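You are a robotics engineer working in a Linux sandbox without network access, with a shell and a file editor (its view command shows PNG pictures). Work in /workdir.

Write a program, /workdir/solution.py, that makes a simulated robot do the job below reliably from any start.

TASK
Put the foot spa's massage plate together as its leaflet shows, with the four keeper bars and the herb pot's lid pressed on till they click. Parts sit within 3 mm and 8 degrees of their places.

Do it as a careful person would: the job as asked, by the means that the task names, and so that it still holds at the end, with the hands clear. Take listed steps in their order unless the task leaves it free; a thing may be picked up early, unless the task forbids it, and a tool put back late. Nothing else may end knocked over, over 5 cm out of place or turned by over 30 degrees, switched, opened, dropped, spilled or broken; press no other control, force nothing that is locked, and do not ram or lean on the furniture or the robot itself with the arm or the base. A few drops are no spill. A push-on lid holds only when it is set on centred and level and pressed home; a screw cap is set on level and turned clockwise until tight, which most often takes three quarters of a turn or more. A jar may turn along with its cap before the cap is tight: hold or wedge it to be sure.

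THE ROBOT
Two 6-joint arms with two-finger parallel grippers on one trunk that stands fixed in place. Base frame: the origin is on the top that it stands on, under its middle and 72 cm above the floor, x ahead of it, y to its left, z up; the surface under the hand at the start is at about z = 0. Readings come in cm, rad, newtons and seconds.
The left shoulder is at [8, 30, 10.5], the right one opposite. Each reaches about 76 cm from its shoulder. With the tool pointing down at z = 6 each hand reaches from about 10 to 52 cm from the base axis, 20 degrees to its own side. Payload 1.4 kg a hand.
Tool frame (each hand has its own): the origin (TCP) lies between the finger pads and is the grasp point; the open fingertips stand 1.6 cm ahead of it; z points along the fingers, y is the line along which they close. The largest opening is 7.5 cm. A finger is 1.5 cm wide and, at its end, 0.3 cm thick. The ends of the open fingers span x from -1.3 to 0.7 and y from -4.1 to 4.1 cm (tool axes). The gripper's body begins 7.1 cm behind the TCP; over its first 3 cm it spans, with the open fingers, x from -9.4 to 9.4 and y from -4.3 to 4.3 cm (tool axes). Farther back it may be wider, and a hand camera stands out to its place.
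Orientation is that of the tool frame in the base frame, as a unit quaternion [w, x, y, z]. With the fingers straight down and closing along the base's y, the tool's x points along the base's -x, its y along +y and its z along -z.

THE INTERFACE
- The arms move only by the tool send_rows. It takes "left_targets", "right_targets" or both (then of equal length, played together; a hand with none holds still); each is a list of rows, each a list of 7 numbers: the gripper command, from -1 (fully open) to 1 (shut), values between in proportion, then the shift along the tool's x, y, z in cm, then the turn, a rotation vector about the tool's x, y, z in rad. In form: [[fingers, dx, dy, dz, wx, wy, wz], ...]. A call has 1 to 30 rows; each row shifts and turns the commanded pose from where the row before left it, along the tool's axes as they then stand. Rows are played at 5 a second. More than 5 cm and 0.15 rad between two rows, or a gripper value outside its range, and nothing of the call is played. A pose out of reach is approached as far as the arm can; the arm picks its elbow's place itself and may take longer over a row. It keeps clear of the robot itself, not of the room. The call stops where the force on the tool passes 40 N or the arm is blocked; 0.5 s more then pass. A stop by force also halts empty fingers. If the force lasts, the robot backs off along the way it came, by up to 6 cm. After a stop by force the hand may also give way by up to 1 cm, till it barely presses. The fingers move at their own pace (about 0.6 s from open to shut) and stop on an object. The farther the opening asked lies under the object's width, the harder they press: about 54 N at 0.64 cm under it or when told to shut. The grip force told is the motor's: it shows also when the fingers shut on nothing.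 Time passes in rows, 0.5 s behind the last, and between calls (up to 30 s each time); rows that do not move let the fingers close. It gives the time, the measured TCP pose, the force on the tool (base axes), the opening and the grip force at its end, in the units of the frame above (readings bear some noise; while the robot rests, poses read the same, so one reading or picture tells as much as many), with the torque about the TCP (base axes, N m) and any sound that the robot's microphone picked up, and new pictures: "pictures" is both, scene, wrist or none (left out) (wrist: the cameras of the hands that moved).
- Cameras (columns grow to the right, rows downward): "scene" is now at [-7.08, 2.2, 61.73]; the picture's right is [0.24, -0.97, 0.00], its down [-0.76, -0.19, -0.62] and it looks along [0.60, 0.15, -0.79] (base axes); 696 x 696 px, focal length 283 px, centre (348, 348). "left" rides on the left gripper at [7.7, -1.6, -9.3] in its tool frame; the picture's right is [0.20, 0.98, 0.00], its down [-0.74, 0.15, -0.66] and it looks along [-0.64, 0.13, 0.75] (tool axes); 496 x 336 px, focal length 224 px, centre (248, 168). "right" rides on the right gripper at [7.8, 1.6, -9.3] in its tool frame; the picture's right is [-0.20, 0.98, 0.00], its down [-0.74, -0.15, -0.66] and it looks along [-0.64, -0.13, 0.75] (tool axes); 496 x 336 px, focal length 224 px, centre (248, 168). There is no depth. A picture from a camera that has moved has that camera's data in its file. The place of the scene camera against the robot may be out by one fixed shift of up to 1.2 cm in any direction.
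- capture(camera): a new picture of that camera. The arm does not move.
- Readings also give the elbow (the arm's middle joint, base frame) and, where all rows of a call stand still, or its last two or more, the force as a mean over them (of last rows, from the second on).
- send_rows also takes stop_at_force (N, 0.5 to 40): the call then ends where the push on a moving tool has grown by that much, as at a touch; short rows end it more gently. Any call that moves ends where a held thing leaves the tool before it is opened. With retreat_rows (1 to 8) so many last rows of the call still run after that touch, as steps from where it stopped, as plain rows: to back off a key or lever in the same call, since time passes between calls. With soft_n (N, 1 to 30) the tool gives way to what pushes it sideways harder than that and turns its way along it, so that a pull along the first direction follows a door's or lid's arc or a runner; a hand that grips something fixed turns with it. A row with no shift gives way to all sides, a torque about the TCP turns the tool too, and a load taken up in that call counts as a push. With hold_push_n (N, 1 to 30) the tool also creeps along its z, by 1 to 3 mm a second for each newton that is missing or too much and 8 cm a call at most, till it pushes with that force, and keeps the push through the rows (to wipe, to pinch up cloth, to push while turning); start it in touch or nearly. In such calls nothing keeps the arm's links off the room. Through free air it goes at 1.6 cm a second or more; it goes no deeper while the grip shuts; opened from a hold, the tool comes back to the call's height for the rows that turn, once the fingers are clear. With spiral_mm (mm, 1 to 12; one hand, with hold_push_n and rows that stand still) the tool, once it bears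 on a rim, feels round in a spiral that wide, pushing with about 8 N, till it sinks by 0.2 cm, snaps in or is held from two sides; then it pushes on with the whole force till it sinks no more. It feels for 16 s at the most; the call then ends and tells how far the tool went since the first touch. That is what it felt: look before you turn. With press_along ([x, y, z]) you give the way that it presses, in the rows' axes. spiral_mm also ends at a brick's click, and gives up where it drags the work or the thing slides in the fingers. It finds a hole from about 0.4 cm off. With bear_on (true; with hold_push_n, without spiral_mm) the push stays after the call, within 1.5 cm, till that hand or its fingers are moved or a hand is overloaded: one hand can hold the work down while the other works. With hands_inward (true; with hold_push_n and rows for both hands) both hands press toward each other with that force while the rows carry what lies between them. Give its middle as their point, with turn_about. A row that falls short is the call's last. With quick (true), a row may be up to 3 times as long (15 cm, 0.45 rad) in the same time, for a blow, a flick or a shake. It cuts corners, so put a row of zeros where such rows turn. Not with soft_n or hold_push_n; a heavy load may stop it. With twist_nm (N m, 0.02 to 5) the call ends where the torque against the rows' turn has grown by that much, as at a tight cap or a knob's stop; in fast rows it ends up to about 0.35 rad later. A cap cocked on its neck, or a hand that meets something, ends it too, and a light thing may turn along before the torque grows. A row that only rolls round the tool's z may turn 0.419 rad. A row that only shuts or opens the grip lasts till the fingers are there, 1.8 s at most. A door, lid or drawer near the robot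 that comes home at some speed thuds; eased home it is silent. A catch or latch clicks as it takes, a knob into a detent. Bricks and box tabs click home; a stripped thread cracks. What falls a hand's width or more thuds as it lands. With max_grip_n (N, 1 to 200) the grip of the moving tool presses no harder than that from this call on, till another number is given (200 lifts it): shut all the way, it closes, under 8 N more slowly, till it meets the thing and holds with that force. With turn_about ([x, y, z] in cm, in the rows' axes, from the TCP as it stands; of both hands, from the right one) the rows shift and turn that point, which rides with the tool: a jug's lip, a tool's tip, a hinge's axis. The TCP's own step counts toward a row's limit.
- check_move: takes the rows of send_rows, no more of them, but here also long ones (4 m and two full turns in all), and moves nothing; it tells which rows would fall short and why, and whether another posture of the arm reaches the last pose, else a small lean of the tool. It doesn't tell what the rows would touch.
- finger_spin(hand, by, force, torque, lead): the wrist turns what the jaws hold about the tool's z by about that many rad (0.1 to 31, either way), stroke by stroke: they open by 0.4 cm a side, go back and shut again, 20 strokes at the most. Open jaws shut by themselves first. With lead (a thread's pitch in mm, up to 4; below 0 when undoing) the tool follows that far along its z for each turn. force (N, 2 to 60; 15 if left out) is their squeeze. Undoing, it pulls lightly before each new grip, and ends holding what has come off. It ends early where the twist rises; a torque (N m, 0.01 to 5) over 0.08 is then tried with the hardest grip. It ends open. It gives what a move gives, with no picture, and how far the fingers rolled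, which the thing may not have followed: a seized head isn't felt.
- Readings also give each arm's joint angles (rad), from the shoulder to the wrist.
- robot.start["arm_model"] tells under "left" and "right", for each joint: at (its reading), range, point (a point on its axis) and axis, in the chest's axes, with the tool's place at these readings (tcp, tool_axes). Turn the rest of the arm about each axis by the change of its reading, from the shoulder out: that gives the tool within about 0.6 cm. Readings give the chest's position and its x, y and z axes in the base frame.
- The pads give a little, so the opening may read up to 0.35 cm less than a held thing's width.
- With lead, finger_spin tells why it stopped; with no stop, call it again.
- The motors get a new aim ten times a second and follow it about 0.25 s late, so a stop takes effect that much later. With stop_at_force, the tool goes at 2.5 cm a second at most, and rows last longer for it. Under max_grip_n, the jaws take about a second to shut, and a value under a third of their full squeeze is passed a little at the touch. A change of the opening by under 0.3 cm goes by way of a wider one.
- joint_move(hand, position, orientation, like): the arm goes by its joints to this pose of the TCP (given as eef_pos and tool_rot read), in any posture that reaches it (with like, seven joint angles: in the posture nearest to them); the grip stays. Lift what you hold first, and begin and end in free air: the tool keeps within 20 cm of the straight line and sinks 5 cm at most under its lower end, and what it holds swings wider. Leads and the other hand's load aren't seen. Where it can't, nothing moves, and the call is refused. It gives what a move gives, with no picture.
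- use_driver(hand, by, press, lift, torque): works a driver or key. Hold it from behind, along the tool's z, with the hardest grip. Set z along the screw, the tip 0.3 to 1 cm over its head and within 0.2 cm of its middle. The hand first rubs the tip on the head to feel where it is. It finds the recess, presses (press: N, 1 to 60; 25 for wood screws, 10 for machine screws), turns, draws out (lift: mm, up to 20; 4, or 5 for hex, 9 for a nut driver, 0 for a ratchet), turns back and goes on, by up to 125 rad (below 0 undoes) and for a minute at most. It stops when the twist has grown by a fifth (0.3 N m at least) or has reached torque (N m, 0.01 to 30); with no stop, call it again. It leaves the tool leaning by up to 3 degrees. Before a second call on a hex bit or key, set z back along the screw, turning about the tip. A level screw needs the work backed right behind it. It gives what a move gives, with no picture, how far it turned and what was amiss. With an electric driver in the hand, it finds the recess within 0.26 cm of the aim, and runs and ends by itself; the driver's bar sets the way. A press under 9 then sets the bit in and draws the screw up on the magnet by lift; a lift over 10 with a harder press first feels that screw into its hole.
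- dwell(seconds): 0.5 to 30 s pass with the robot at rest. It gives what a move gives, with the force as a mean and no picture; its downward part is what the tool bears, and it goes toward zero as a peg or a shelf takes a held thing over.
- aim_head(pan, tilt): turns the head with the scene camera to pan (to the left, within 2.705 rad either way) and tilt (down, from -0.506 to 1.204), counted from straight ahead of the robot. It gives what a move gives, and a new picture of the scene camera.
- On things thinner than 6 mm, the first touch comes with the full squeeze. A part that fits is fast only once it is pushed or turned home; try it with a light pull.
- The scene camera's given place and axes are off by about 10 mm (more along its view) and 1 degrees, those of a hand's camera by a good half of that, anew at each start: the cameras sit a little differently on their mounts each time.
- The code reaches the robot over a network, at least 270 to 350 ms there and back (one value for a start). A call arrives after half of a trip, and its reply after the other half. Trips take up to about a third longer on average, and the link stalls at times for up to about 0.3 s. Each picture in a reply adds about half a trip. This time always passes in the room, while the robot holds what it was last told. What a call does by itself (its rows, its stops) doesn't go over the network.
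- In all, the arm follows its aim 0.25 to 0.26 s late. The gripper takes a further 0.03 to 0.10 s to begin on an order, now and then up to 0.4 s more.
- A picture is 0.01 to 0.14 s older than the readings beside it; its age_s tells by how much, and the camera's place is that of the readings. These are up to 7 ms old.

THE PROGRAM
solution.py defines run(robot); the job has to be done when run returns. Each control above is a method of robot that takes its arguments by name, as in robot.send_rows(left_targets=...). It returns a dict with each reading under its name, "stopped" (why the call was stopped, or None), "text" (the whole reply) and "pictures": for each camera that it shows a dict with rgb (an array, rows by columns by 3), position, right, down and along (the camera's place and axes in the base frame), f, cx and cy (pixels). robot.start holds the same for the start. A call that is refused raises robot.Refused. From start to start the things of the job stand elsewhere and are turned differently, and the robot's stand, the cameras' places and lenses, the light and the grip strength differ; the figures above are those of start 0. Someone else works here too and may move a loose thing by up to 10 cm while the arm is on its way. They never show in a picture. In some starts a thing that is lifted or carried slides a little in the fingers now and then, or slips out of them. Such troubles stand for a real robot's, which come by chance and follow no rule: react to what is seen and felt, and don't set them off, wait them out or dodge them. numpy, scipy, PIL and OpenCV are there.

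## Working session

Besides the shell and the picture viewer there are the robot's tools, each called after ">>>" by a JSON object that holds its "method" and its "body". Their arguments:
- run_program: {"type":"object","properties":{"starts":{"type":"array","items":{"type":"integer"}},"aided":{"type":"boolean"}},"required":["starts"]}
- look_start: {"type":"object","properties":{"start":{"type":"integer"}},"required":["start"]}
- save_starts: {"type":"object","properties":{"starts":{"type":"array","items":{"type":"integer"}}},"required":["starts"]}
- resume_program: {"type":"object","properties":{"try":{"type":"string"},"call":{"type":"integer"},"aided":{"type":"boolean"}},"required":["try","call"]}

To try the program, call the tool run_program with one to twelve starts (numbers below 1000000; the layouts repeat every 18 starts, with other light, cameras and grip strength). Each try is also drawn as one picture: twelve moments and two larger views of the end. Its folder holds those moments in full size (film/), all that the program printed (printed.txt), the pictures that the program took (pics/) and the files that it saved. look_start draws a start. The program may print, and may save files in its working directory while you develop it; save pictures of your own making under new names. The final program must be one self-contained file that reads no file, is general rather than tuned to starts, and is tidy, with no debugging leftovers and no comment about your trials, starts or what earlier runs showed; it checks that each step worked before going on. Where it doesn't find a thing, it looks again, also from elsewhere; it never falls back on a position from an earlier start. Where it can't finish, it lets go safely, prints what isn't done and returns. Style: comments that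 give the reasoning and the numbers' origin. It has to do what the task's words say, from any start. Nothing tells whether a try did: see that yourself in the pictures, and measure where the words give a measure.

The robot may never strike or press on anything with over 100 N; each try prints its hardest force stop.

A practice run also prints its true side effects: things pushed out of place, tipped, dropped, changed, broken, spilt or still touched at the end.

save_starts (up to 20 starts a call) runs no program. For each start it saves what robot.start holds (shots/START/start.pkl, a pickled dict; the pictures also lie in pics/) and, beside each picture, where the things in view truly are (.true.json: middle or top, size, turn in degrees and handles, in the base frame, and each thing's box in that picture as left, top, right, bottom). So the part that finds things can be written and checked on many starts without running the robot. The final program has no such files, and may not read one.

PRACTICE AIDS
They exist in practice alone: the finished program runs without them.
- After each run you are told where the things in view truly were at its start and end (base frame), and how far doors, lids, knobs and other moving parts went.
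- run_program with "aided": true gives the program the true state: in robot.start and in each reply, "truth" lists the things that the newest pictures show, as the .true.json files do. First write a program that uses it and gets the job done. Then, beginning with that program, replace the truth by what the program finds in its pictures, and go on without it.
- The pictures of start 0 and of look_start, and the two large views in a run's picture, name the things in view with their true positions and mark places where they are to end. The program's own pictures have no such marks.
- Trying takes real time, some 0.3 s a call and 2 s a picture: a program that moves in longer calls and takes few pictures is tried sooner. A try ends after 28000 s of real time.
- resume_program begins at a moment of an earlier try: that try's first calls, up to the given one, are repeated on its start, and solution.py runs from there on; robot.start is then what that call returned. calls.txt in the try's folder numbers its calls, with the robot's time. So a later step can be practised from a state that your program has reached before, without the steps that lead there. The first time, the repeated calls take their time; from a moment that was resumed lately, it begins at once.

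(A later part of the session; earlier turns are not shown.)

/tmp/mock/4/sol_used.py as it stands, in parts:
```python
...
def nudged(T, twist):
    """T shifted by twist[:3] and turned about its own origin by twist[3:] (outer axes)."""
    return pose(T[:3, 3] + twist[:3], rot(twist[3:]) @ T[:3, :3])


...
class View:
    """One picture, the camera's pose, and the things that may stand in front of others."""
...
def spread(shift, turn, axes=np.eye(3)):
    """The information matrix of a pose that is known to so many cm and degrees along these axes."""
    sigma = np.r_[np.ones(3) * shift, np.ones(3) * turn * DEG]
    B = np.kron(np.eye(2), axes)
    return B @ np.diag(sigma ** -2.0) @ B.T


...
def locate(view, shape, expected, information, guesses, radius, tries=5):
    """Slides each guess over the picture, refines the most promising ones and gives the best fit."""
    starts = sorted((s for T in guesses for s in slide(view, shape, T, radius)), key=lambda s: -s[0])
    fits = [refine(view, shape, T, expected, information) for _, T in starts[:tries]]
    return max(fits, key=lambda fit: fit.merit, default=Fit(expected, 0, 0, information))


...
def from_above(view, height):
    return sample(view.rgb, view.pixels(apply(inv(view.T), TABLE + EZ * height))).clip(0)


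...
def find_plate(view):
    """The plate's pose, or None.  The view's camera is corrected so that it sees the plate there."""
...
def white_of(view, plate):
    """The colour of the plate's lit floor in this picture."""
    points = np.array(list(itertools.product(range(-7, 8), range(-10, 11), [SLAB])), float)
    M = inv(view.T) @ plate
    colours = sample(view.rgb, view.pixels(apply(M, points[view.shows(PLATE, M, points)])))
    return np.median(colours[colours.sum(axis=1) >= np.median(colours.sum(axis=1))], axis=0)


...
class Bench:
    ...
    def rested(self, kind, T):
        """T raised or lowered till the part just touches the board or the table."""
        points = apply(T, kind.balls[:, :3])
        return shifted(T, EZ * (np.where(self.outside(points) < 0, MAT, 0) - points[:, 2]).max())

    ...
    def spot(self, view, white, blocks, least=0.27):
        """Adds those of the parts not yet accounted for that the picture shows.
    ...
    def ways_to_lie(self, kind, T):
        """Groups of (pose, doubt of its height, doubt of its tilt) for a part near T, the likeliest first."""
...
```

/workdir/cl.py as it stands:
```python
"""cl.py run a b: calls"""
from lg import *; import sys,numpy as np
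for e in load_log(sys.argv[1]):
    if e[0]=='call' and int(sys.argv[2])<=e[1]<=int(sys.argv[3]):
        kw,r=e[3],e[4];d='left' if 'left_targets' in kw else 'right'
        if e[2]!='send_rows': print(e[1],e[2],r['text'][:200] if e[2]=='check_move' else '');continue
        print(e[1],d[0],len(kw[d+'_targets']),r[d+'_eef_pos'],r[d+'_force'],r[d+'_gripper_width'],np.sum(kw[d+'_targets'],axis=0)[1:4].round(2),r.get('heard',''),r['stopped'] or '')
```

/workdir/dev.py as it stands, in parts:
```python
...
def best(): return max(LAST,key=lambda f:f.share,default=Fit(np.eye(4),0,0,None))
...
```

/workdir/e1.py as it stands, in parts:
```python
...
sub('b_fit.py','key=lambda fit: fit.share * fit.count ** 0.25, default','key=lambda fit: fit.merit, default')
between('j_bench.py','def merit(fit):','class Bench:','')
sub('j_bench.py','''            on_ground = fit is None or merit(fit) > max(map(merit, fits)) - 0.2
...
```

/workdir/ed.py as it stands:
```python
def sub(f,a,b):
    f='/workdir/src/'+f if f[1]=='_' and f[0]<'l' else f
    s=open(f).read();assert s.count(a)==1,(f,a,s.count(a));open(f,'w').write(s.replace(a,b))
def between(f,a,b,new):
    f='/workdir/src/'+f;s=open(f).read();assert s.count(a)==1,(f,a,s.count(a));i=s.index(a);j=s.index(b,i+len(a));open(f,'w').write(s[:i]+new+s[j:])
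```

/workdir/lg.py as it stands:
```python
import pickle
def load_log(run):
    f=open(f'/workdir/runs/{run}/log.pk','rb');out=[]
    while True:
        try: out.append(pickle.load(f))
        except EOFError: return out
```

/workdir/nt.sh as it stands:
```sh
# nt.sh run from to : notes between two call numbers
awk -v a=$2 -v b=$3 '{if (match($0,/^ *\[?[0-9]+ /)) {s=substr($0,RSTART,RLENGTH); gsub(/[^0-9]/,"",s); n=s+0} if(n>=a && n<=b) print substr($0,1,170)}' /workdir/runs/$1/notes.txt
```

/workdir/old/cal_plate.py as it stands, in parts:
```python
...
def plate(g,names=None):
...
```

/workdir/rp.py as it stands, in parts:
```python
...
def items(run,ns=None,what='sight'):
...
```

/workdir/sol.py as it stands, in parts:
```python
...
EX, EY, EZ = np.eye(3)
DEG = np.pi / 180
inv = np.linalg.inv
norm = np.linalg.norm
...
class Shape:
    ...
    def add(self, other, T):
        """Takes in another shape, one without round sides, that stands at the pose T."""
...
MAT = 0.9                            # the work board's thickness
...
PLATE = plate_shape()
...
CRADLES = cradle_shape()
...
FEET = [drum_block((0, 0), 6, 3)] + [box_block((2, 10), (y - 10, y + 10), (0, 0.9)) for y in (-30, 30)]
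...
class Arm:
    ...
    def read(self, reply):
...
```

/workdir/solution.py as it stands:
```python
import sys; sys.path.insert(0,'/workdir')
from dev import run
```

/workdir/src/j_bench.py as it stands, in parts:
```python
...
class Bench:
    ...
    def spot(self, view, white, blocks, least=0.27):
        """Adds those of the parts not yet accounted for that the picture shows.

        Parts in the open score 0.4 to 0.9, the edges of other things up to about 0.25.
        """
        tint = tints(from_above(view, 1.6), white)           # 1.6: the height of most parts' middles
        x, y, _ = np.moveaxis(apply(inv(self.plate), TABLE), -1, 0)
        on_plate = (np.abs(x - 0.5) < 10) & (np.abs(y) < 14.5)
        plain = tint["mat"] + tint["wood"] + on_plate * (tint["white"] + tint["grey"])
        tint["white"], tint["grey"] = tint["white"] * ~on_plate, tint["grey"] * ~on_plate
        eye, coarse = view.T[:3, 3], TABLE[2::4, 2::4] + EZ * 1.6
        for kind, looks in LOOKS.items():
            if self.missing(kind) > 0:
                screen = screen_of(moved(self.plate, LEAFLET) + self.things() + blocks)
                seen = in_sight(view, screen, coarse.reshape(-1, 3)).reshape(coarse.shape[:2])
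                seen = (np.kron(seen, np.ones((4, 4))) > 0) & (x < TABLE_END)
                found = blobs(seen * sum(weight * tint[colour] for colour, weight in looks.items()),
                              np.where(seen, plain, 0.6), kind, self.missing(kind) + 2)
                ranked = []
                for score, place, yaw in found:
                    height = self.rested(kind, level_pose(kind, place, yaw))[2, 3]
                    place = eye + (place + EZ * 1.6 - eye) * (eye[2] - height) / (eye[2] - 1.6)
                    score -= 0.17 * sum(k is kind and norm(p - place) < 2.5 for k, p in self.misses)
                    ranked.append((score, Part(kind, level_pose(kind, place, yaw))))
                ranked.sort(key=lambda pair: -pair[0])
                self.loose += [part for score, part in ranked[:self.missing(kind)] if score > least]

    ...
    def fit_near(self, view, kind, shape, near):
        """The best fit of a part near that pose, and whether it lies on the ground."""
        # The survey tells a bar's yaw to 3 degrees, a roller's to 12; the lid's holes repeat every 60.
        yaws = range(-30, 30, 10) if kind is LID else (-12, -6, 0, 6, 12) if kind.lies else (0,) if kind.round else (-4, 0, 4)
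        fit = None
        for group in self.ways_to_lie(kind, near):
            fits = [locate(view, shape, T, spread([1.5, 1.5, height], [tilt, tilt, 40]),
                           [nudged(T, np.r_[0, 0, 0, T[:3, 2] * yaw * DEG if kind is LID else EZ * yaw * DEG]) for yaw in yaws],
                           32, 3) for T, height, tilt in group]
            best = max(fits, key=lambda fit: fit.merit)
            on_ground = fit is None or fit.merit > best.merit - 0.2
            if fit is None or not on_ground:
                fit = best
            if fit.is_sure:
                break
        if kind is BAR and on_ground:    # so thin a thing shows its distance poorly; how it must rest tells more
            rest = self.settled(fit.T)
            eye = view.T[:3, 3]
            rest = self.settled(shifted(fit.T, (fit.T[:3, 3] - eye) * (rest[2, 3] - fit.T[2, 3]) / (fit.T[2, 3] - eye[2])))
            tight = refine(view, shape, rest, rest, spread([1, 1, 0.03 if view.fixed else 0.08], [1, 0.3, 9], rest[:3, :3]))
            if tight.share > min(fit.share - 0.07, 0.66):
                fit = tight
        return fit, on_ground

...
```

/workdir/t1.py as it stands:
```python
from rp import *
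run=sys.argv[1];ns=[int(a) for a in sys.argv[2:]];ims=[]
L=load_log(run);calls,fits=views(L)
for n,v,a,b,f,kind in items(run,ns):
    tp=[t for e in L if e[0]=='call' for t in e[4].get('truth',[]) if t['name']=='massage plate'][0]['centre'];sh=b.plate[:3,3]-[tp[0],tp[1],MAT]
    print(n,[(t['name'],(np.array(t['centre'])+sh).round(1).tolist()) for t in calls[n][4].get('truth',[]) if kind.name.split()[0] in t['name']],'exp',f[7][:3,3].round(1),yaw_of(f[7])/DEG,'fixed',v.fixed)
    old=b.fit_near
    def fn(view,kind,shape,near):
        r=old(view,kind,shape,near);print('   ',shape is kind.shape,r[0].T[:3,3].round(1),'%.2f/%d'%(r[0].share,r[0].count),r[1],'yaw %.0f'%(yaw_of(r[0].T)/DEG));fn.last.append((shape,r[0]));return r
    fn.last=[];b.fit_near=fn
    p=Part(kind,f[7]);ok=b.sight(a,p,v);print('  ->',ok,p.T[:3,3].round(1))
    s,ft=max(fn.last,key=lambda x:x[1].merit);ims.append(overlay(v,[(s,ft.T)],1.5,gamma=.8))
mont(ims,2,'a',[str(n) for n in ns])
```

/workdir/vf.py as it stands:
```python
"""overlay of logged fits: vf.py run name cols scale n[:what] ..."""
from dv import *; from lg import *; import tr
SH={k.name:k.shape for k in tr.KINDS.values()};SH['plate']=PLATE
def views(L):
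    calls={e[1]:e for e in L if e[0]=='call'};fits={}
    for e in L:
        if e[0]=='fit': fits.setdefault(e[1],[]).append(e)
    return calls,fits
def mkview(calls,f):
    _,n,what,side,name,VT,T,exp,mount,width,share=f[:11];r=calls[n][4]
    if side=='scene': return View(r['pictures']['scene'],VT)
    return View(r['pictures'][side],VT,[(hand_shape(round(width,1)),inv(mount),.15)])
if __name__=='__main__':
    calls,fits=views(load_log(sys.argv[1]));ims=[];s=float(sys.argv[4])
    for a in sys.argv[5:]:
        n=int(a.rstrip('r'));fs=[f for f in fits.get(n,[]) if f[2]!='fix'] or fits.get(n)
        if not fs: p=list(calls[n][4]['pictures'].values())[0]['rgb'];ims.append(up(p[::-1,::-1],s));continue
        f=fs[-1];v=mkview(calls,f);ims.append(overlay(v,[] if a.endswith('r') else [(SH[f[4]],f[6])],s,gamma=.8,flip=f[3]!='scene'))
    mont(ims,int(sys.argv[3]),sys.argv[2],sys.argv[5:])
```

```bash
cd /workdir; cat > sm.sh <<'E'
# sm.sh run... : unusual events
for r in "$@"; do echo "== $r"; grep -E ">>|DRAG|PRESS|SET_DOWN|ROLL|SEARCH|STAGE|FAILED|pop|(sight|hand|check).*NO|NOT UPRIGHT|Error|short|stopped" /workdir/runs/$r/notes.txt | cut -c1-110 | sed 's/  */ /g' | grep -v "done: all" | tr '\n' ';'; echo; done
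E
bash sm.sh 015_start1012 015_start2003 015_start31 015_start35 015_start26; for r in 1012 2003; do grep -E "STAGED" -A400 runs/015_start$r/notes.txt | grep -E "TAKE|sight" | awk '/sight/{s=$0} /TAKE/{print s; print $0}' | cut -c1-120 | grep -E "teal|pot |pumice|brown|DRAG" | head -16; done
```

```text
== 015_start1012
STAGE herb pot 16.238223626638952;STAGE pumice disc 16.02331602441239; [39 t111.0] stopped: stopped in row 4 (right hand): the held thing left the tool; the commanded pose is no;==== STAGED; [226 t593.8] stopped: stopped in row 8 (right hand): the held thing left the tool; the commanded pose is n;226 t594 >> trouble: the keeper bar slipped out of the fingers;283 t727 SET_DOWN;322 t822 SET_DOWN;374 t956 SET_DOWN;
== 015_start2003
STAGE brown roller 3.7616625063631055;STAGE keeper bar inf;36 t91 SET_DOWN;STAGE herb pot lid inf;51 t131 SET_DOWN;STAGE orange roller 1.4274530614753917;==== STAGED;107 t292 DRAG;161 t434 SEARCH; [182 t482.3] left hand would fall short: row 13, 14, 15, 16, 17, 18, 19, 20 (row 13: the arm would meet th;204 t546 SET_DOWN;
== 015_start31
96 t280 >> trouble: the fingers missed the orange roller;239 t608 SET_DOWN;321 t808 SET_DOWN;
== 015_start35

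== 015_start26
238 t631 SET_DOWN;
   47 sight brown roller 0.94/52 (-0.3 3.7 2.2 | 0.4 -0.0 1.5)[39.3 -36.9 2.6]
48 t148 TAKE brown roller right [39.3 -36.9 2.6] tilt 0 pitch 2 side -4 roll -98 gap 1.2 
   81 sight brown roller 0.90/53 (-3.1 -0.5 2.5 | -0.3 0.0 -0.3)[50.9 8.3 2.6]
82 t240 TAKE brown roller left [50.9 8.3 2.6] tilt 12 pitch 13 side -6 roll 60 gap 1.2 
   149 sight teal roller 0.92/91 (-5.0 1.3 0.9 | -0.1 -0.0 -14.6)[45.3 -37.1 2.5]
150 t424 TAKE teal roller right [45.3 -37.1 2.5] tilt 6 pitch 8 side -5 roll 72 gap 1.2 
   173 sight teal roller 0.98/83 (2.4 -0.5 0.9 | -0.0 -0.0 1.3)[45.0 8.3 2.5]
174 t479 TAKE teal roller right [45.0 8.3 2.5] tilt 23 pitch 25 side -1 roll -46 gap 1.2 
   316 sight herb pot 0.96/131 (0.1 -0.1 0.9 | 0.1 -0.0 2.6)[26.1 -14.6 2.8]
317 t807 TAKE herb pot right [26.1 -14.6 2.8] tilt 42 pitch 28 side -39 roll -28 gap 1.2 
   333 sight herb pot 0.93/133 (-0.9 -2.5 -0.1 | -0.3 0.0 -0.0)[30.4 -22.7 2.3]
334 t857 TAKE herb pot right [30.4 -22.7 2.3] tilt 7 pitch 2 side -10 roll 93 gap 1.2 
   357 sight pumice disc 0.96/102 (0.5 0.6 0.5 | -1.3 -0.7 0.0)[35.1 11.9 2.7]
358 t914 TAKE pumice disc right [35.1 11.9 2.7] tilt 15 pitch 7 side 10 roll -113 gap 1.2 
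   384 sight pumice disc 0.97/107 (0.8 3.0 0.6 | 0.2 0.6 -0.0)[30.7 -34.1 2.7]
385 t1009 TAKE pumice disc right [30.7 -34.1 2.7] tilt 6 pitch 8 side -4 roll -4 gap 1.2 
   89 sight brown roller 0.81/52 (-1.7 3.1 2.8 | 0.1 -0.0 0.1)[35.5 -26.6 2.7]
90 t249 TAKE brown roller right [35.5 -26.6 2.7] tilt 0 pitch 2 side -4 roll -73 gap 1.2 
   119 sight brown roller 0.83/64 (12.4 -0.5 -0.0 | -0.0 -0.4 -6.8)[41.3 4.0 2.9]
120 t334 TAKE brown roller left [41.3 4.0 2.9] tilt 7 pitch 7 side -4 roll -36 gap 1.2 
   236 sight teal roller 0.99/82 (3.3 -5.6 0.7 | 0.3 -0.1 14.0)[41.7 18.4 2.5]
237 t624 TAKE teal roller left [41.7 18.4 2.5] tilt 6 pitch 6 side -3 roll 61 gap 1.2 
   257 sight teal roller 1.00/81 (-3.5 3.3 1.3 | -0.5 -0.1 -14.2)[41.5 -26.6 2.5]
258 t681 TAKE teal roller right [41.5 -26.6 2.5] tilt 0 pitch 2 side -3 roll -76 gap 1.2 
   366 sight herb pot 0.91/133 (0.1 -0.3 0.3 | 0.3 -0.3 -0.0)[11.6 0.0 1.4]
367 t932 TAKE herb pot left [11.6 0.0 1.4] tilt 7 pitch -5 side 2 roll -24 gap 1.2 
   397 sight pumice disc 0.95/109 (5.9 6.5 -4.0 | -15.6 -0.6 0.0)[42.5 26.7 2.2]
398 t1006 TAKE pumice disc left [42.5 26.7 2.2] tilt 7 pitch 7 side 2 roll -70 gap 1.2 
   422 sight herb pot lid 0.93/140 (-3.1 1.7 -0.3 | -0.1 -0.1 0.0)[24.6 -11.8 1.7]
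423 t1075 TAKE herb pot lid right [24.6 -11.8 1.7] tilt 7 pitch 2 side 3 roll -84 gap 1.2 
```

```bash
cd /workdir; bash nt.sh 015_start2003 100 125 | cut -c1-130 | head -14;  bash nt.sh 015_start2003 155 215 | cut -c1-170| grep -v "settled in" | head -40; grep -m3 spot runs/015_start2003/notes.txt | cut -c1-330; bash nt.sh 015_start31 88 104 | cut -c1-130; python3 cl.py 015_start31 93 96
```

```text
   100 fix r 0.86/423 (0.2 -0.7 0.3 | -0.2 -0.1 -0.0)
   100 hand 0.88/64 (0.1 0.1 -0.1 | 0.0 0.2 0.2)
   settled in 1 (0.2 0.0 -1.1 | 0.2 0.0 -0.1)
  101 lower [36.4 -12.0 3.2] tilt 2 pitch 4 side -4 roll -50 (0.2 0.0 25.9 | 0.2 0.0 -0.1)
   lowered in 2 (-0.4 -0.1 0.6 | -0.2 0.1 0.1) [1.2, 1.9, 9.5] True
   107 fix r 0.85/728 (0.1 0.2 -0.8 | -0.2 0.1 0.0)
   107 check 0.96/49 (-0.1 1.2 -0.4 | 1.4 -0.0 1.8) True
107 t292 DRAG
   109 fix r 0.84/412 (-0.6 -0.3 0.4 | 0.3 0.3 -0.0)
   109 sight brown roller 0.83/68 (-5.4 1.3 4.8 | -0.0 0.2 2.0)[41.3 5.3 2.9]
   settled in 2 (0.1 -0.4 -1.3 | -0.2 0.0 0.1)
   119 fix l 0.77/570 (0.4 -0.1 -0.5 | -0.1 0.1 0.0)
   119 sight brown roller 0.83/64 (12.4 -0.5 -0.0 | -0.0 -0.4 -6.8)[41.3 4.0 2.9]
120 t334 TAKE brown roller left [41.3 4.0 2.9] tilt 7 pitch 7 side -4 roll -36 gap 1.2 
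  155 lower [41.4 -12.0 3.2] tilt 4 pitch 4 side -7 roll -55 (-0.2 -0.0 27.6 | -0.3 0.2 0.1)
   lowered in 2 (-0.5 -0.3 0.2 | -0.2 -0.1 -0.0) [2.4, 1.8, 9.7] True
   161 fix r 0.85/687 (-0.4 0.8 -0.8 | -0.0 -0.0 0.2)
   161 check 0.83/71 (-0.9 -0.7 1.0 | 1.3 -0.0 -1.5) True
161 t434 SEARCH
   165 fix l 0.00/0 NO
  165 spot | missing orange roller
   169 fix r 0.00/0 NO
  169 spot | missing orange roller
   173 fix l 0.00/0 NO
  173 spot | missing orange roller
   177 fix r 0.00/0 NO
  177 spot | missing orange roller
   181 fix r 0.00/0 NO
  181 spot | missing orange roller
    [182 t482.3] left hand would fall short: row 13, 14, 15, 16, 17, 18, 19, 20 (row 13: the arm would meet the other arm; short by 5.0 cm and 0.209 rad; no clear posture
   186 fix r 0.00/0 NO
  186 spot | missing orange roller
   190 fix l 0.00/0 NO
  190 spot | missing orange roller
   194 fix r 0.94/405 (-1.5 -0.9 0.7 | -0.1 -0.1 -0.1)
  194 spot orange[44.7 15.0 2.4] | missing
   198 fix l 0.00/0 NO
   198 sight orange roller 0.81/103 (3.6 8.7 2.8 | 0.2 -0.0 -2.5)[45.1 15.9 2.7]
199 t532 TAKE orange roller left [45.1 15.9 2.7] tilt 7 pitch -1 side 6 roll -86 gap 1.2 
   sunk in 0 (0.7 0.3 -0.8 | 0.0 -0.0 -0.2)
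   width 2.86
204 t546 SET_DOWN
   206 fix l 0.82/255 (-0.2 0.1 0.2 | -0.2 -0.0 0.1)
   214 fix l 0.87/115 (0.1 -0.3 0.1 | 0.0 -0.0 -0.1)
   214 sight orange roller 0.95/101 (1.4 2.7 1.4 | 0.2 -0.0 -2.2)[22.7 20.3 2.5]
215 t571 TAKE orange roller left [22.7 20.3 2.5] tilt 0 pitch 1 side -0 roll 46 gap 1.2 
   sunk in 0 (-1.3 0.8 -1.6 | -0.2 -0.0 0.0)
   width 2.83
  3 spot brown[35.7 -26.9 2.4] brown[48.0 18.7 2.4] orange[35.9 18.5 2.4] orange[47.8 -26.1 2.4] teal[41.8 18.7 2.4] teal[41.8 -26.9 2.4] pot[11.8 -0.0 1.4] lid[14.8 15.5 0.8] bar[21.6 -23.6 1.5] bar[27.8 15.8 1.5] bar[22.6 7.0 1.5] bar[12.9 -10.9 0.5] pumice[41.9 26.1 2.6] | missing
  79 spot brown[35.7 -26.9 2.4] brown[41.8 5.2 2.4] orange[47.8 -26.9 2.4] teal[41.8 -26.9 2.4] teal[41.3 19.0 2.4] pot[11.8 -0.0 1.4] lid[24.9 -12.0 1.7] bar[27.8 15.8 1.5] bar[21.6 -23.8 1.5] bar[22.6 7.0 1.5] bar[27.1 0.3 1.5] pumice[41.9 26.1 2.6] | missing orange roller
  165 spot | missing orange roller
   90 fix r 0.00/0 NO
   90 sight orange roller 0.83/103 (-7.6 -14.0 19.1 | 5.6 -0.0 1.4)[38.1 2.3 4.3]
91 t264 TAKE orange roller right [38.1 2.3 4.3] tilt 15 pitch 14 side 6 roll -39 gap 1.2 
   settled in 2 (-1.1 -0.3 0.2 | -0.1 0.4 0.0)
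   sunk in 1 (-0.4 1.2 -0.2 | 0.2 -0.4 -0.0)
96 t280 >> trouble: the fingers missed the orange roller
96 t280 RECOVER
  101 spot orange[38.8 3.7 2.4] teal[44.5 -41.9 2.4] teal[44.7 3.7 2.4] pot[16.3 -21.1 1.4] lid[26.7 11.0 1.7] bar[34.1 -42.1 1.5]
93 r 7 [37.73, 1.46, 7.97] [2.7, 4.3, 1.3] 4.19 [ 0.07 -0.33 -0.36]  
94 r 12 [38.5, 1.81, 5.47] [0.4, -0.3, 1.5] 4.19 [ 0.15 -0.04  3.1 ]  
95 r 3 [38.48, 1.79, 5.01] [0.3, 2.0, -0.2] 4.19 [0.04 0.08 0.29]  
96 r 4 [38.65, 1.77, 5.58] [-1.2, 2.1, 8.9] 0.81 [0. 0. 0.]  
```

```bash
cd /workdir; python3 t1.py 015_start31 90; cat > t2.py <<'E'
from rp import *
run,n=sys.argv[1],int(sys.argv[2]);L=load_log(run);calls,fits=views(L)
sc=next(e for e in L if e[0]=='call' and e[2]=='aim_head');v0=View(sc[4]['pictures']['scene']);P=find_plate(v0);W=white_of(v0,P)
v=View(calls[n][4]['pictures']['scene'],v0.T);b=Bench(P)
old=sol.blobs
def bl(t,p,kind,c):
    r=old(t,p,kind,c);print(kind.name,[(round(float(s),2),*pl[:2].tolist()) for s,pl,y in r]);return r
Bench.spot.__globals__['blobs']=bl
b.spot(v,W,list(FEET))
x,y=float(sys.argv[3]),float(sys.argv[4]);top=from_above(v,1.6);i,j=int(x*4),int((y+62)*4)
cv2.imwrite('v/b.png',cv2.resize(top[i-50:i+50,j-60:j+60][::-1,::-1,::-1].clip(0,255).astype(np.uint8),None,fx=5,fy=5,interpolation=cv2.INTER_CUBIC))
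E
python3 t2.py 015_start2003 79 44 15 | head -4; python3 -c "
import cv2,numpy as np
a=cv2.imread('v/a.png');b=cv2.imread('v/b.png');cv2.imwrite('v/c.png',np.hstack([a[:500,:744],b]))"
```

```text
90 [('knobbed orange roller', [44.4, -26.8, 3.3]), ('knobbed orange roller', [38.5, 3.6, 2.6])] exp [38.8  3.7  5.7] 180.0 fixed False
    True [38.1  2.3  4.3] 0.83/103 False yaw 180
  -> True [38.1  2.3  4.3]
brown roller [(0.74, 36.25, -27.25), (0.58, 42.5, 5.25), (0.1, 47.0, 5.25), (0.08, 38.0, 5.25)]
orange roller [(0.55, 48.5, -27.25), (0.27, 46.0, 15.75), (-0.0, 38.0, -3.5), (-0.0, 36.75, -6.75)]
teal roller [(0.56, 42.5, -27.25), (0.47, 42.0, 19.25), (-0.0, 38.0, -3.5), (-0.0, 36.75, -6.75)]
herb pot [(0.73, 11.75, 0.0), (0.0, 39.5, -16.75), (0.0, 37.0, -3.5)]
```

View /workdir/v/c.png

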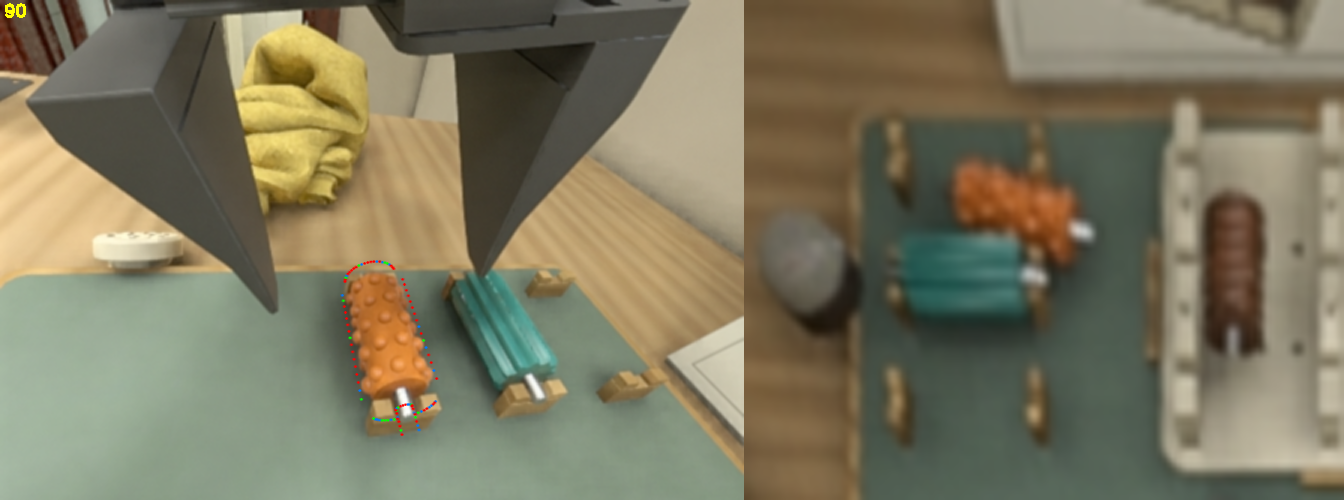

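```bash
cd /workdir; cat > st8.py <<'E'
"""regression of sights: st8.py runs-prefixes part(0/1) kinds"""
from rp import *
import os,pickle
out=[];runs=[r for r in sorted(os.listdir('runs')) if r[:3] in sys.argv[1].split(',')][int(sys.argv[2])::2]
for run in runs:
    L=load_log(run);calls,fits=views(L);tp=[t for e in L if e[0]=='call' for t in e[4].get('truth',[]) if t['name']=='massage plate'][0]['centre']
    for n,v,a,b,f,kind in items(run):
        if a.white is None or not any(k in kind.name for k in sys.argv[3].split(',')): continue
        sh=b.plate[:3,3]-[tp[0],tp[1],MAT];t=[np.array(t['centre'])+sh for t in calls[n][4].get('truth',[]) if kind.name.split()[0] in t['name']]
        if not t: continue
        t=min(t,key=lambda x:norm(x-f[7][:3,3]))
        if norm((t-f[7][:3,3])[:2])>2: continue
        v.screens+=[(shape,inv(v.T)@b.plate,0.05) for shape in (CRADLES,PLATE)];res=[];near=b.rested(kind,f[7])
        for group in b.ways_to_lie(kind,near):
            fs=[locate(v,kind.shape,T,spread([1.5,1.5,h],[tl,tl,40]),[nudged(T,np.r_[0,0,0,EZ*y*DEG]) for y in(-12,-6,0,6,12)],32,3) for T,h,tl in group];g=max(fs,key=lambda f:f.merit)
            res.append('%.2f/%d dz %.1f d %.1f'%(g.share,g.count,g.T[2,3]-t[2],norm(g.T[:3,3]-t)))
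            if g.is_sure: break
        if len(res)>1 or norm(g.T[:3,3]-t)>.9: print(run,n,kind.name[:6],'fixed' if v.fixed else '','z %.1f'%t[2],' | '.join(res),flush=True)
E
(python3 st8.py 013,014,015 0 roller > /tmp/a0 &  python3 st8.py 013,014,015 1 roller > /tmp/a1; wait); cat /tmp/a0 /tmp/a1
```

```text
013_start0 98 orange fixed z 2.6 0.76/82 dz 0.2 d 0.5 | 0.81/86 dz 0.6 d 0.7
013_start0 101 orange  z 2.6 0.71/104 dz 0.4 d 0.7 | 0.86/106 dz 1.3 d 1.4
013_start0 104 orange fixed z 2.6 0.75/84 dz 0.2 d 0.5 | 0.85/86 dz 0.7 d 0.9
013_start16 69 orange fixed z 2.6 0.70/83 dz 0.1 d 0.2 | 0.82/86 dz 1.0 d 1.4
013_start16 91 orange  z 2.6 0.76/86 dz 0.2 d 0.3 | 0.86/86 dz 1.1 d 1.3
013_start3 89 orange fixed z 2.6 0.75/84 dz 0.2 d 0.3 | 0.84/90 dz 0.6 d 0.8
014_start0 87 orange fixed z 2.6 0.75/85 dz 0.1 d 0.4 | 0.82/84 dz 0.6 d 0.7
014_start14 90 orange  z 2.6 0.77/83 dz 0.1 d 0.3 | 0.85/100 dz 1.3 d 1.6
014_start8 83 orange  z 2.6 0.79/95 dz 0.1 d 0.2 | 0.92/94 dz 1.0 d 1.3
015_start1012 105 orange fixed z 2.6 0.79/84 dz 0.2 d 0.4 | 0.86/94 dz 0.9 d 1.0
015_start1012 129 orange  z 2.6 0.77/83 dz 0.3 d 0.5 | 0.86/97 dz 0.9 d 1.3
015_start35 138 teal r fixed z 2.6 0.73/77 dz -0.3 d 0.3 | 1.00/82 dz 0.1 d 0.2
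013_start1 86 orange  z 2.6 0.71/82 dz 0.1 d 0.2 | 0.79/101 dz 1.2 d 1.6
013_start15 68 orange fixed z 2.6 0.73/82 dz 0.3 d 0.5 | 0.84/95 dz 0.9 d 1.0
013_start2 70 orange fixed z 2.6 0.79/84 dz 0.2 d 0.5 | 0.86/88 dz 0.6 d 0.8
013_start6 43 brown  fixed z 2.6 0.75/53 dz -0.0 d 0.3 | 0.81/53 dz 0.3 d 0.4
013_start6 87 orange fixed z 2.6 0.77/84 dz 0.3 d 0.4 | 0.86/93 dz 0.8 d 1.0
014_start10 89 orange  z 2.6 0.73/101 dz 0.1 d 0.2 | 0.76/103 dz 1.5 d 1.8
014_start12 91 orange  z 2.6 0.77/83 dz 0.0 d 0.2 | 0.88/87 dz 0.5 d 0.5
014_start7 13 brown   z 2.6 0.77/57 dz 0.1 d 0.4 | 0.80/56 dz 0.2 d 0.4
014_start7 89 orange fixed z 2.6 0.74/84 dz 0.3 d 0.4 | 0.85/96 dz 0.8 d 1.0
014_start7 111 orange  z 2.6 0.72/79 dz 0.1 d 0.4 | 0.82/89 dz 0.5 d 0.6
015_start2003 142 orange fixed z 2.6 0.73/83 dz 0.3 d 0.4 | 0.85/92 dz 0.7 d 0.8
015_start31 13 brown   z 2.6 0.73/52 dz 0.0 d 0.1 | 0.74/54 dz 0.3 d 0.4
015_start31 68 orange fixed z 2.6 0.76/83 dz 0.3 d 0.3 | 0.87/93 dz 0.8 d 0.9
015_start31 90 orange  z 2.6 0.70/80 dz 0.1 d 0.2 | 0.83/103 dz 1.7 d 2.2
```

```bash
cd /workdir; python3 - <<'E'
from ed import *
sub('j_bench.py','''            on_ground = fit is None or fit.merit > best.merit - 0.2
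            if fit is None or not on_ground:
                fit = best
''','''            # With more freedom an outline always fits a little better, so a clear gain is asked for.
            if fit is None or best.merit > fit.merit + 0.2 and best.share > fit.share + 0.15:
                fit, on_ground = best, fit is None
''')
sub('j_bench.py','''        fit = None
        for group''','''        fit, on_ground = None, True
        for group''')
sub('j_bench.py','''        Parts in the open score 0.4 to 0.9, the edges of other things up to about 0.25.
''','''        Parts in the open score 0.4 to 0.9, the edges of other things up to about 0.25, and up to
        0.1 for the rollers' vivid colours.
''')
sub('j_bench.py','if score > least]','if score > least - 0.12 * kind.lies]')
E
python3 build.py; cat src/a_geo.py src/d_chain.py src/e_body.py
```

```text
import copy
import functools
import itertools

import cv2
import numpy as np
from scipy.spatial import ConvexHull
from scipy.spatial.transform import Rotation

# --------------------------------------------------------------------------------------
# Poses: 4 x 4 matrices, lengths in cm.
# --------------------------------------------------------------------------------------

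EX, EY, EZ = np.eye(3)
DEG = np.pi / 180
inv = np.linalg.inv
norm = np.linalg.norm


def unit(v):
    return v / (norm(v, axis=-1, keepdims=True) + 1e-12)


def rot(vector):
    return cv2.Rodrigues(np.asarray(vector, float))[0]


def rotvec(R):
    return Rotation.from_matrix(R).as_rotvec()


def pose(p=(0, 0, 0), R=np.eye(3)):
    T = np.eye(4)
    T[:3, :3], T[:3, 3] = R, p
    return T


def apply(T, points):
    return np.asarray(points, float) @ T[:3, :3].T + T[:3, 3]


def shifted(T, shift):
    T = np.array(T)
    T[..., :3, 3] += shift
    return T


def nudged(T, twist):
    """T shifted by twist[:3] and turned about its own origin by twist[3:] (outer axes)."""
    return pose(T[:3, 3] + twist[:3], rot(twist[3:]) @ T[:3, :3])


def twist_between(A, B):
    """The twist that nudges A to B; either may be a row of poses."""
    turn = rotvec(B[..., :3, :3] @ np.swapaxes(A[..., :3, :3], -1, -2))
    return np.concatenate([B[..., :3, 3] - A[..., :3, 3], turn], axis=-1)


def turn_between(a, b):
    """The least turn that takes direction a to direction b."""
    axis = np.cross(a, b)
    return rot(unit(axis) * np.arctan2(norm(axis), a @ b))


def yawed(p, yaw):
    return pose(p, rot(EZ * yaw))


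def yaw_of(T):
    return np.arctan2(T[1, 0], T[0, 0])
from a_geo import *
# --------------------------------------------------------------------------------------
# Kinematics.  An arm is a turret, three parallel pitch joints and a two-joint wrist whose
# axes meet, so both directions have a closed form.  Everything here takes whole arrays.
# --------------------------------------------------------------------------------------

JOINTS = [0, 1, 3, 4, 5, 6]          # the third of the seven readings is no joint on these arms
DOWN = np.diag([-1.0, 1.0, -1.0])    # the tool's axes with the fingers straight down


def turns(axis, angles):
    """Poses that turn about axis 0, 1 or 2 by these angles."""
    T = np.zeros(np.shape(angles) + (4, 4)) + np.eye(4)
    i, j = (axis + 1) % 3, (axis + 2) % 3
    T[..., i, i] = T[..., j, j] = np.cos(angles)
    T[..., j, i], T[..., i, j] = np.sin(angles), -np.sin(angles)
    return T


def wrapped(angle):
    return (angle + np.pi) % (2 * np.pi) - np.pi


class Chain:
    """The arm as its motors read it, measured from the model in the first reply."""

    def __init__(self, start, side):
        model = start["arm_model"][side]
        chest = pose(start["chest position"], Rotation.from_matrix(np.array(start["chest axes"]).T).as_matrix())
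        at, self.limits = np.array(model["at"])[JOINTS], np.array(model["range"])[JOINTS]
        points, axes = np.array(model["point"])[JOINTS], unit(np.array(model["axis"])[JOINTS])
        if axes[0, 2] < 0:               # a mirrored arm counts its turret the other way
            at[0] *= -1
            self.limits[0] = -self.limits[0, ::-1]
        self.base = chest @ pose(points[0])
        tool = pose(model["tcp"], Rotation.from_matrix(np.array(model["tool_axes"]).T).as_matrix())
        wrist = points[5] + axes[5] * ((points[4] - points[5]) @ axes[5])
        self.to_tool = pose(-apply(inv(tool), wrist) * [1, 0, 1])
        # In the arm's own plane a point is the complex number height + i * reach.
        flat = (np.vstack([points[1:4], wrist]) - points[0]) @ rot(EZ * at[0])
        flat = flat[:, 2] + 1j * flat[:, 0]
        self.shoulder = flat[0]
        self.links = np.diff(flat) * np.exp(-1j * np.cumsum(at[1:4]))
        self.limits[2, 0] = np.angle(self.links[0] / self.links[1]) + 0.15     # never quite stretched

    def joints(self, q):
        """The places of shoulder, elbow, forearm's end and wrist."""
        links = self.links * np.exp(1j * np.cumsum(q[..., 1:4], axis=-1))
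        flat = self.shoulder + np.cumsum(np.concatenate([0 * links[..., :1], links], axis=-1), axis=-1)
        return apply(self.base, np.stack([flat.imag * np.cos(q[..., :1]), flat.imag * np.sin(q[..., :1]), flat.real], -1))

    def forward(self, q):
        T = (self.base @ turns(2, q[..., 0]) @ turns(1, q[..., 1:4].sum(axis=-1))
             @ turns(0, q[..., 4] - np.pi / 2) @ turns(2, q[..., 5]))
        T[..., :3, 3] = self.joints(q)[..., 3, :]
        return T @ self.to_tool

    def inverse(self, T):
        """Joint angles, elbow up; where the arm is too short, it stretches toward the pose."""
        W = inv(self.base) @ T @ inv(self.to_tool)
        turret = np.arctan2(W[..., 1, 3], W[..., 0, 3])
        W = turns(2, -turret) @ W
        pitch = np.arctan2(W[..., 0, 2], W[..., 2, 2]) % (2 * np.pi)
        target = W[..., 2, 3] + 1j * W[..., 0, 3] - self.shoulder - self.links[2] * np.exp(1j * pitch)
        a, b = np.abs(self.links[:2])
        cosine = (np.abs(target) ** 2 - a * a - b * b) / (2 * a * b)
        bend = np.arccos(np.clip(cosine, -1, 1))
        upper = np.angle(target) - np.arctan2(b * np.sin(bend), a + b * np.cos(bend))
        shoulder = wrapped(upper - np.angle(self.links[0]))
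        elbow = upper + bend - np.angle(self.links[1]) - shoulder
        return np.stack([turret, shoulder, elbow, pitch - shoulder - elbow,
                         np.pi / 2 - np.arcsin(np.clip(W[..., 1, 2], -1, 1)),
                         np.arctan2(W[..., 1, 0], W[..., 1, 1])], axis=-1)

    def slack(self, q):
        """How far, in rad, the nearest joint is from its stop; below 0 the pose is out of reach."""
        return np.minimum(q - self.limits[:, 0], self.limits[:, 1] - q).min(axis=-1)
from c_shapes import *
from d_chain import *


class Body(Chain):
    """The arm as it truly stands: the chain with its errors, learnt from sightings of the plate."""

    # Spreads of: the base's pose, the joints' zeros, their give per rad, and the tool's pose.
    # Together they make up the centimetre and the 2 to 6 degrees by which the readings are off.
    SPREAD = np.r_[1.5, 1.5, 0.7, DEG * np.r_[0.7, 0.7, 1, 0.8, 0.7, 0.7, 2.5, 1.5, 3], [0.6 * DEG] * 6,
                   [0.25] * 3, [0.3 * DEG] * 3]
    MIDDLE = np.array([0, 0.5, 1.4, 1.1, np.pi / 2, 0])     # a usual working posture
    SCATTER = inv(spread(0.08, 0.2))                        # what the model leaves unexplained

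    def __init__(self, start, side):
        super().__init__(start, side)
        self.errors = np.zeros(len(self.SPREAD))
        self.covariance = np.eye(len(self.SPREAD))          # of the errors, in units of their spreads
        self.sightings = []              # (joint angles, the tool's true pose, its weights)

    def true_pose(self, q, errors=None):
        e = self.errors if errors is None else errors
        T = self.forward(q + e[6:12] + e[12:18] * (q - self.MIDDLE))
        return nudged(self.base, e[:6]) @ inv(self.base) @ T @ nudged(np.eye(4), e[18:])

    def angles_for(self, T):
        """The readings at which the tool truly has the pose T."""
        e = self.errors
        q = self.inverse(self.base @ inv(nudged(self.base, e[:6])) @ T @ inv(nudged(np.eye(4), e[18:])))
        return (q - e[6:12] + e[12:18] * self.MIDDLE) / (1 + e[12:18])

    def rates(self, q):
        """How the tool's pose changes with each error."""
        T = self.true_pose(q)
        return np.stack([twist_between(T, self.true_pose(q, self.errors + 1e-3 * step)) / 1e-3
                         for step in np.diag(self.SPREAD)], axis=-1)

    def doubt(self, q):
        """The covariance of the tool's true pose."""
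        rate = self.rates(q)
        return rate @ self.covariance @ rate.T + self.SCATTER

    def learn(self, q, T, covariance):
        """Takes in a sighting; gives the twist that is left between the model and it."""
        information = inv(covariance + self.SCATTER)
        self.sightings = self.sightings[-50:] + [(q, T, np.linalg.cholesky(information).T)]
        angles, poses, weights = map(np.array, zip(*self.sightings))
        for _ in range(2):
            miss = (weights @ twist_between(self.true_pose(angles), poses)[..., None])[..., 0]
            trust = 1 / np.sqrt(1 + (miss ** 2).mean(axis=1, keepdims=True) / 9)
            rate = np.vstack(trust[..., None] * weights @ self.rates(angles))
            self.covariance = inv(rate.T @ rate + np.eye(len(self.SPREAD)))
            pull = rate.T @ (trust * miss).ravel() - self.errors / self.SPREAD
            self.errors = self.errors + self.SPREAD * (self.covariance @ pull)
        return self.SCATTER @ information @ twist_between(self.true_pose(q), T)
```

```bash
cd /workdir; cat > lint.py <<'E'
import ast,re,collections
s=open('sol.py').read();t=ast.parse(s)
words=collections.Counter(re.findall(r'[A-Za-z_]\w*',re.sub(r'#.*','',s)))
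names=set()
for n in ast.walk(t):
    if isinstance(n,(ast.FunctionDef,ast.ClassDef)): names.add(n.name)
    if isinstance(n,ast.Name) and isinstance(n.ctx,ast.Store): names.add(n.id)
    if isinstance(n,ast.Attribute) and isinstance(n.ctx,ast.Store): names.add(n.attr)
    if isinstance(n,ast.arg): names.add(n.arg)
print('once:',[n for n in names if words[n]<2])
for f in ast.walk(t):
    if isinstance(f,ast.FunctionDef):
        st={n.id for n in ast.walk(f) if isinstance(n,ast.Name) and isinstance(n.ctx,ast.Store)}|{a.arg for a in f.args.args}
        ld={n.id for n in ast.walk(f) if isinstance(n,ast.Name) and isinstance(n.ctx,ast.Load)}
        u=st-ld-{'_','self'}
        if u: print(f.name,u)
L=s.split('\n');print(len(L),'lines; >120:',[i+1 for i,l in enumerate(L) if len(l)>120])
E
python3 lint.py; cp solution.py stub.py; cp sol.py solution.py
```

```text
once: ['run']
2072 lines; >120: [630, 755, 847, 1313, 1315, 1407, 1422, 1427, 1431, 1442, 1443, 1955, 1969, 2015, 2061]
```

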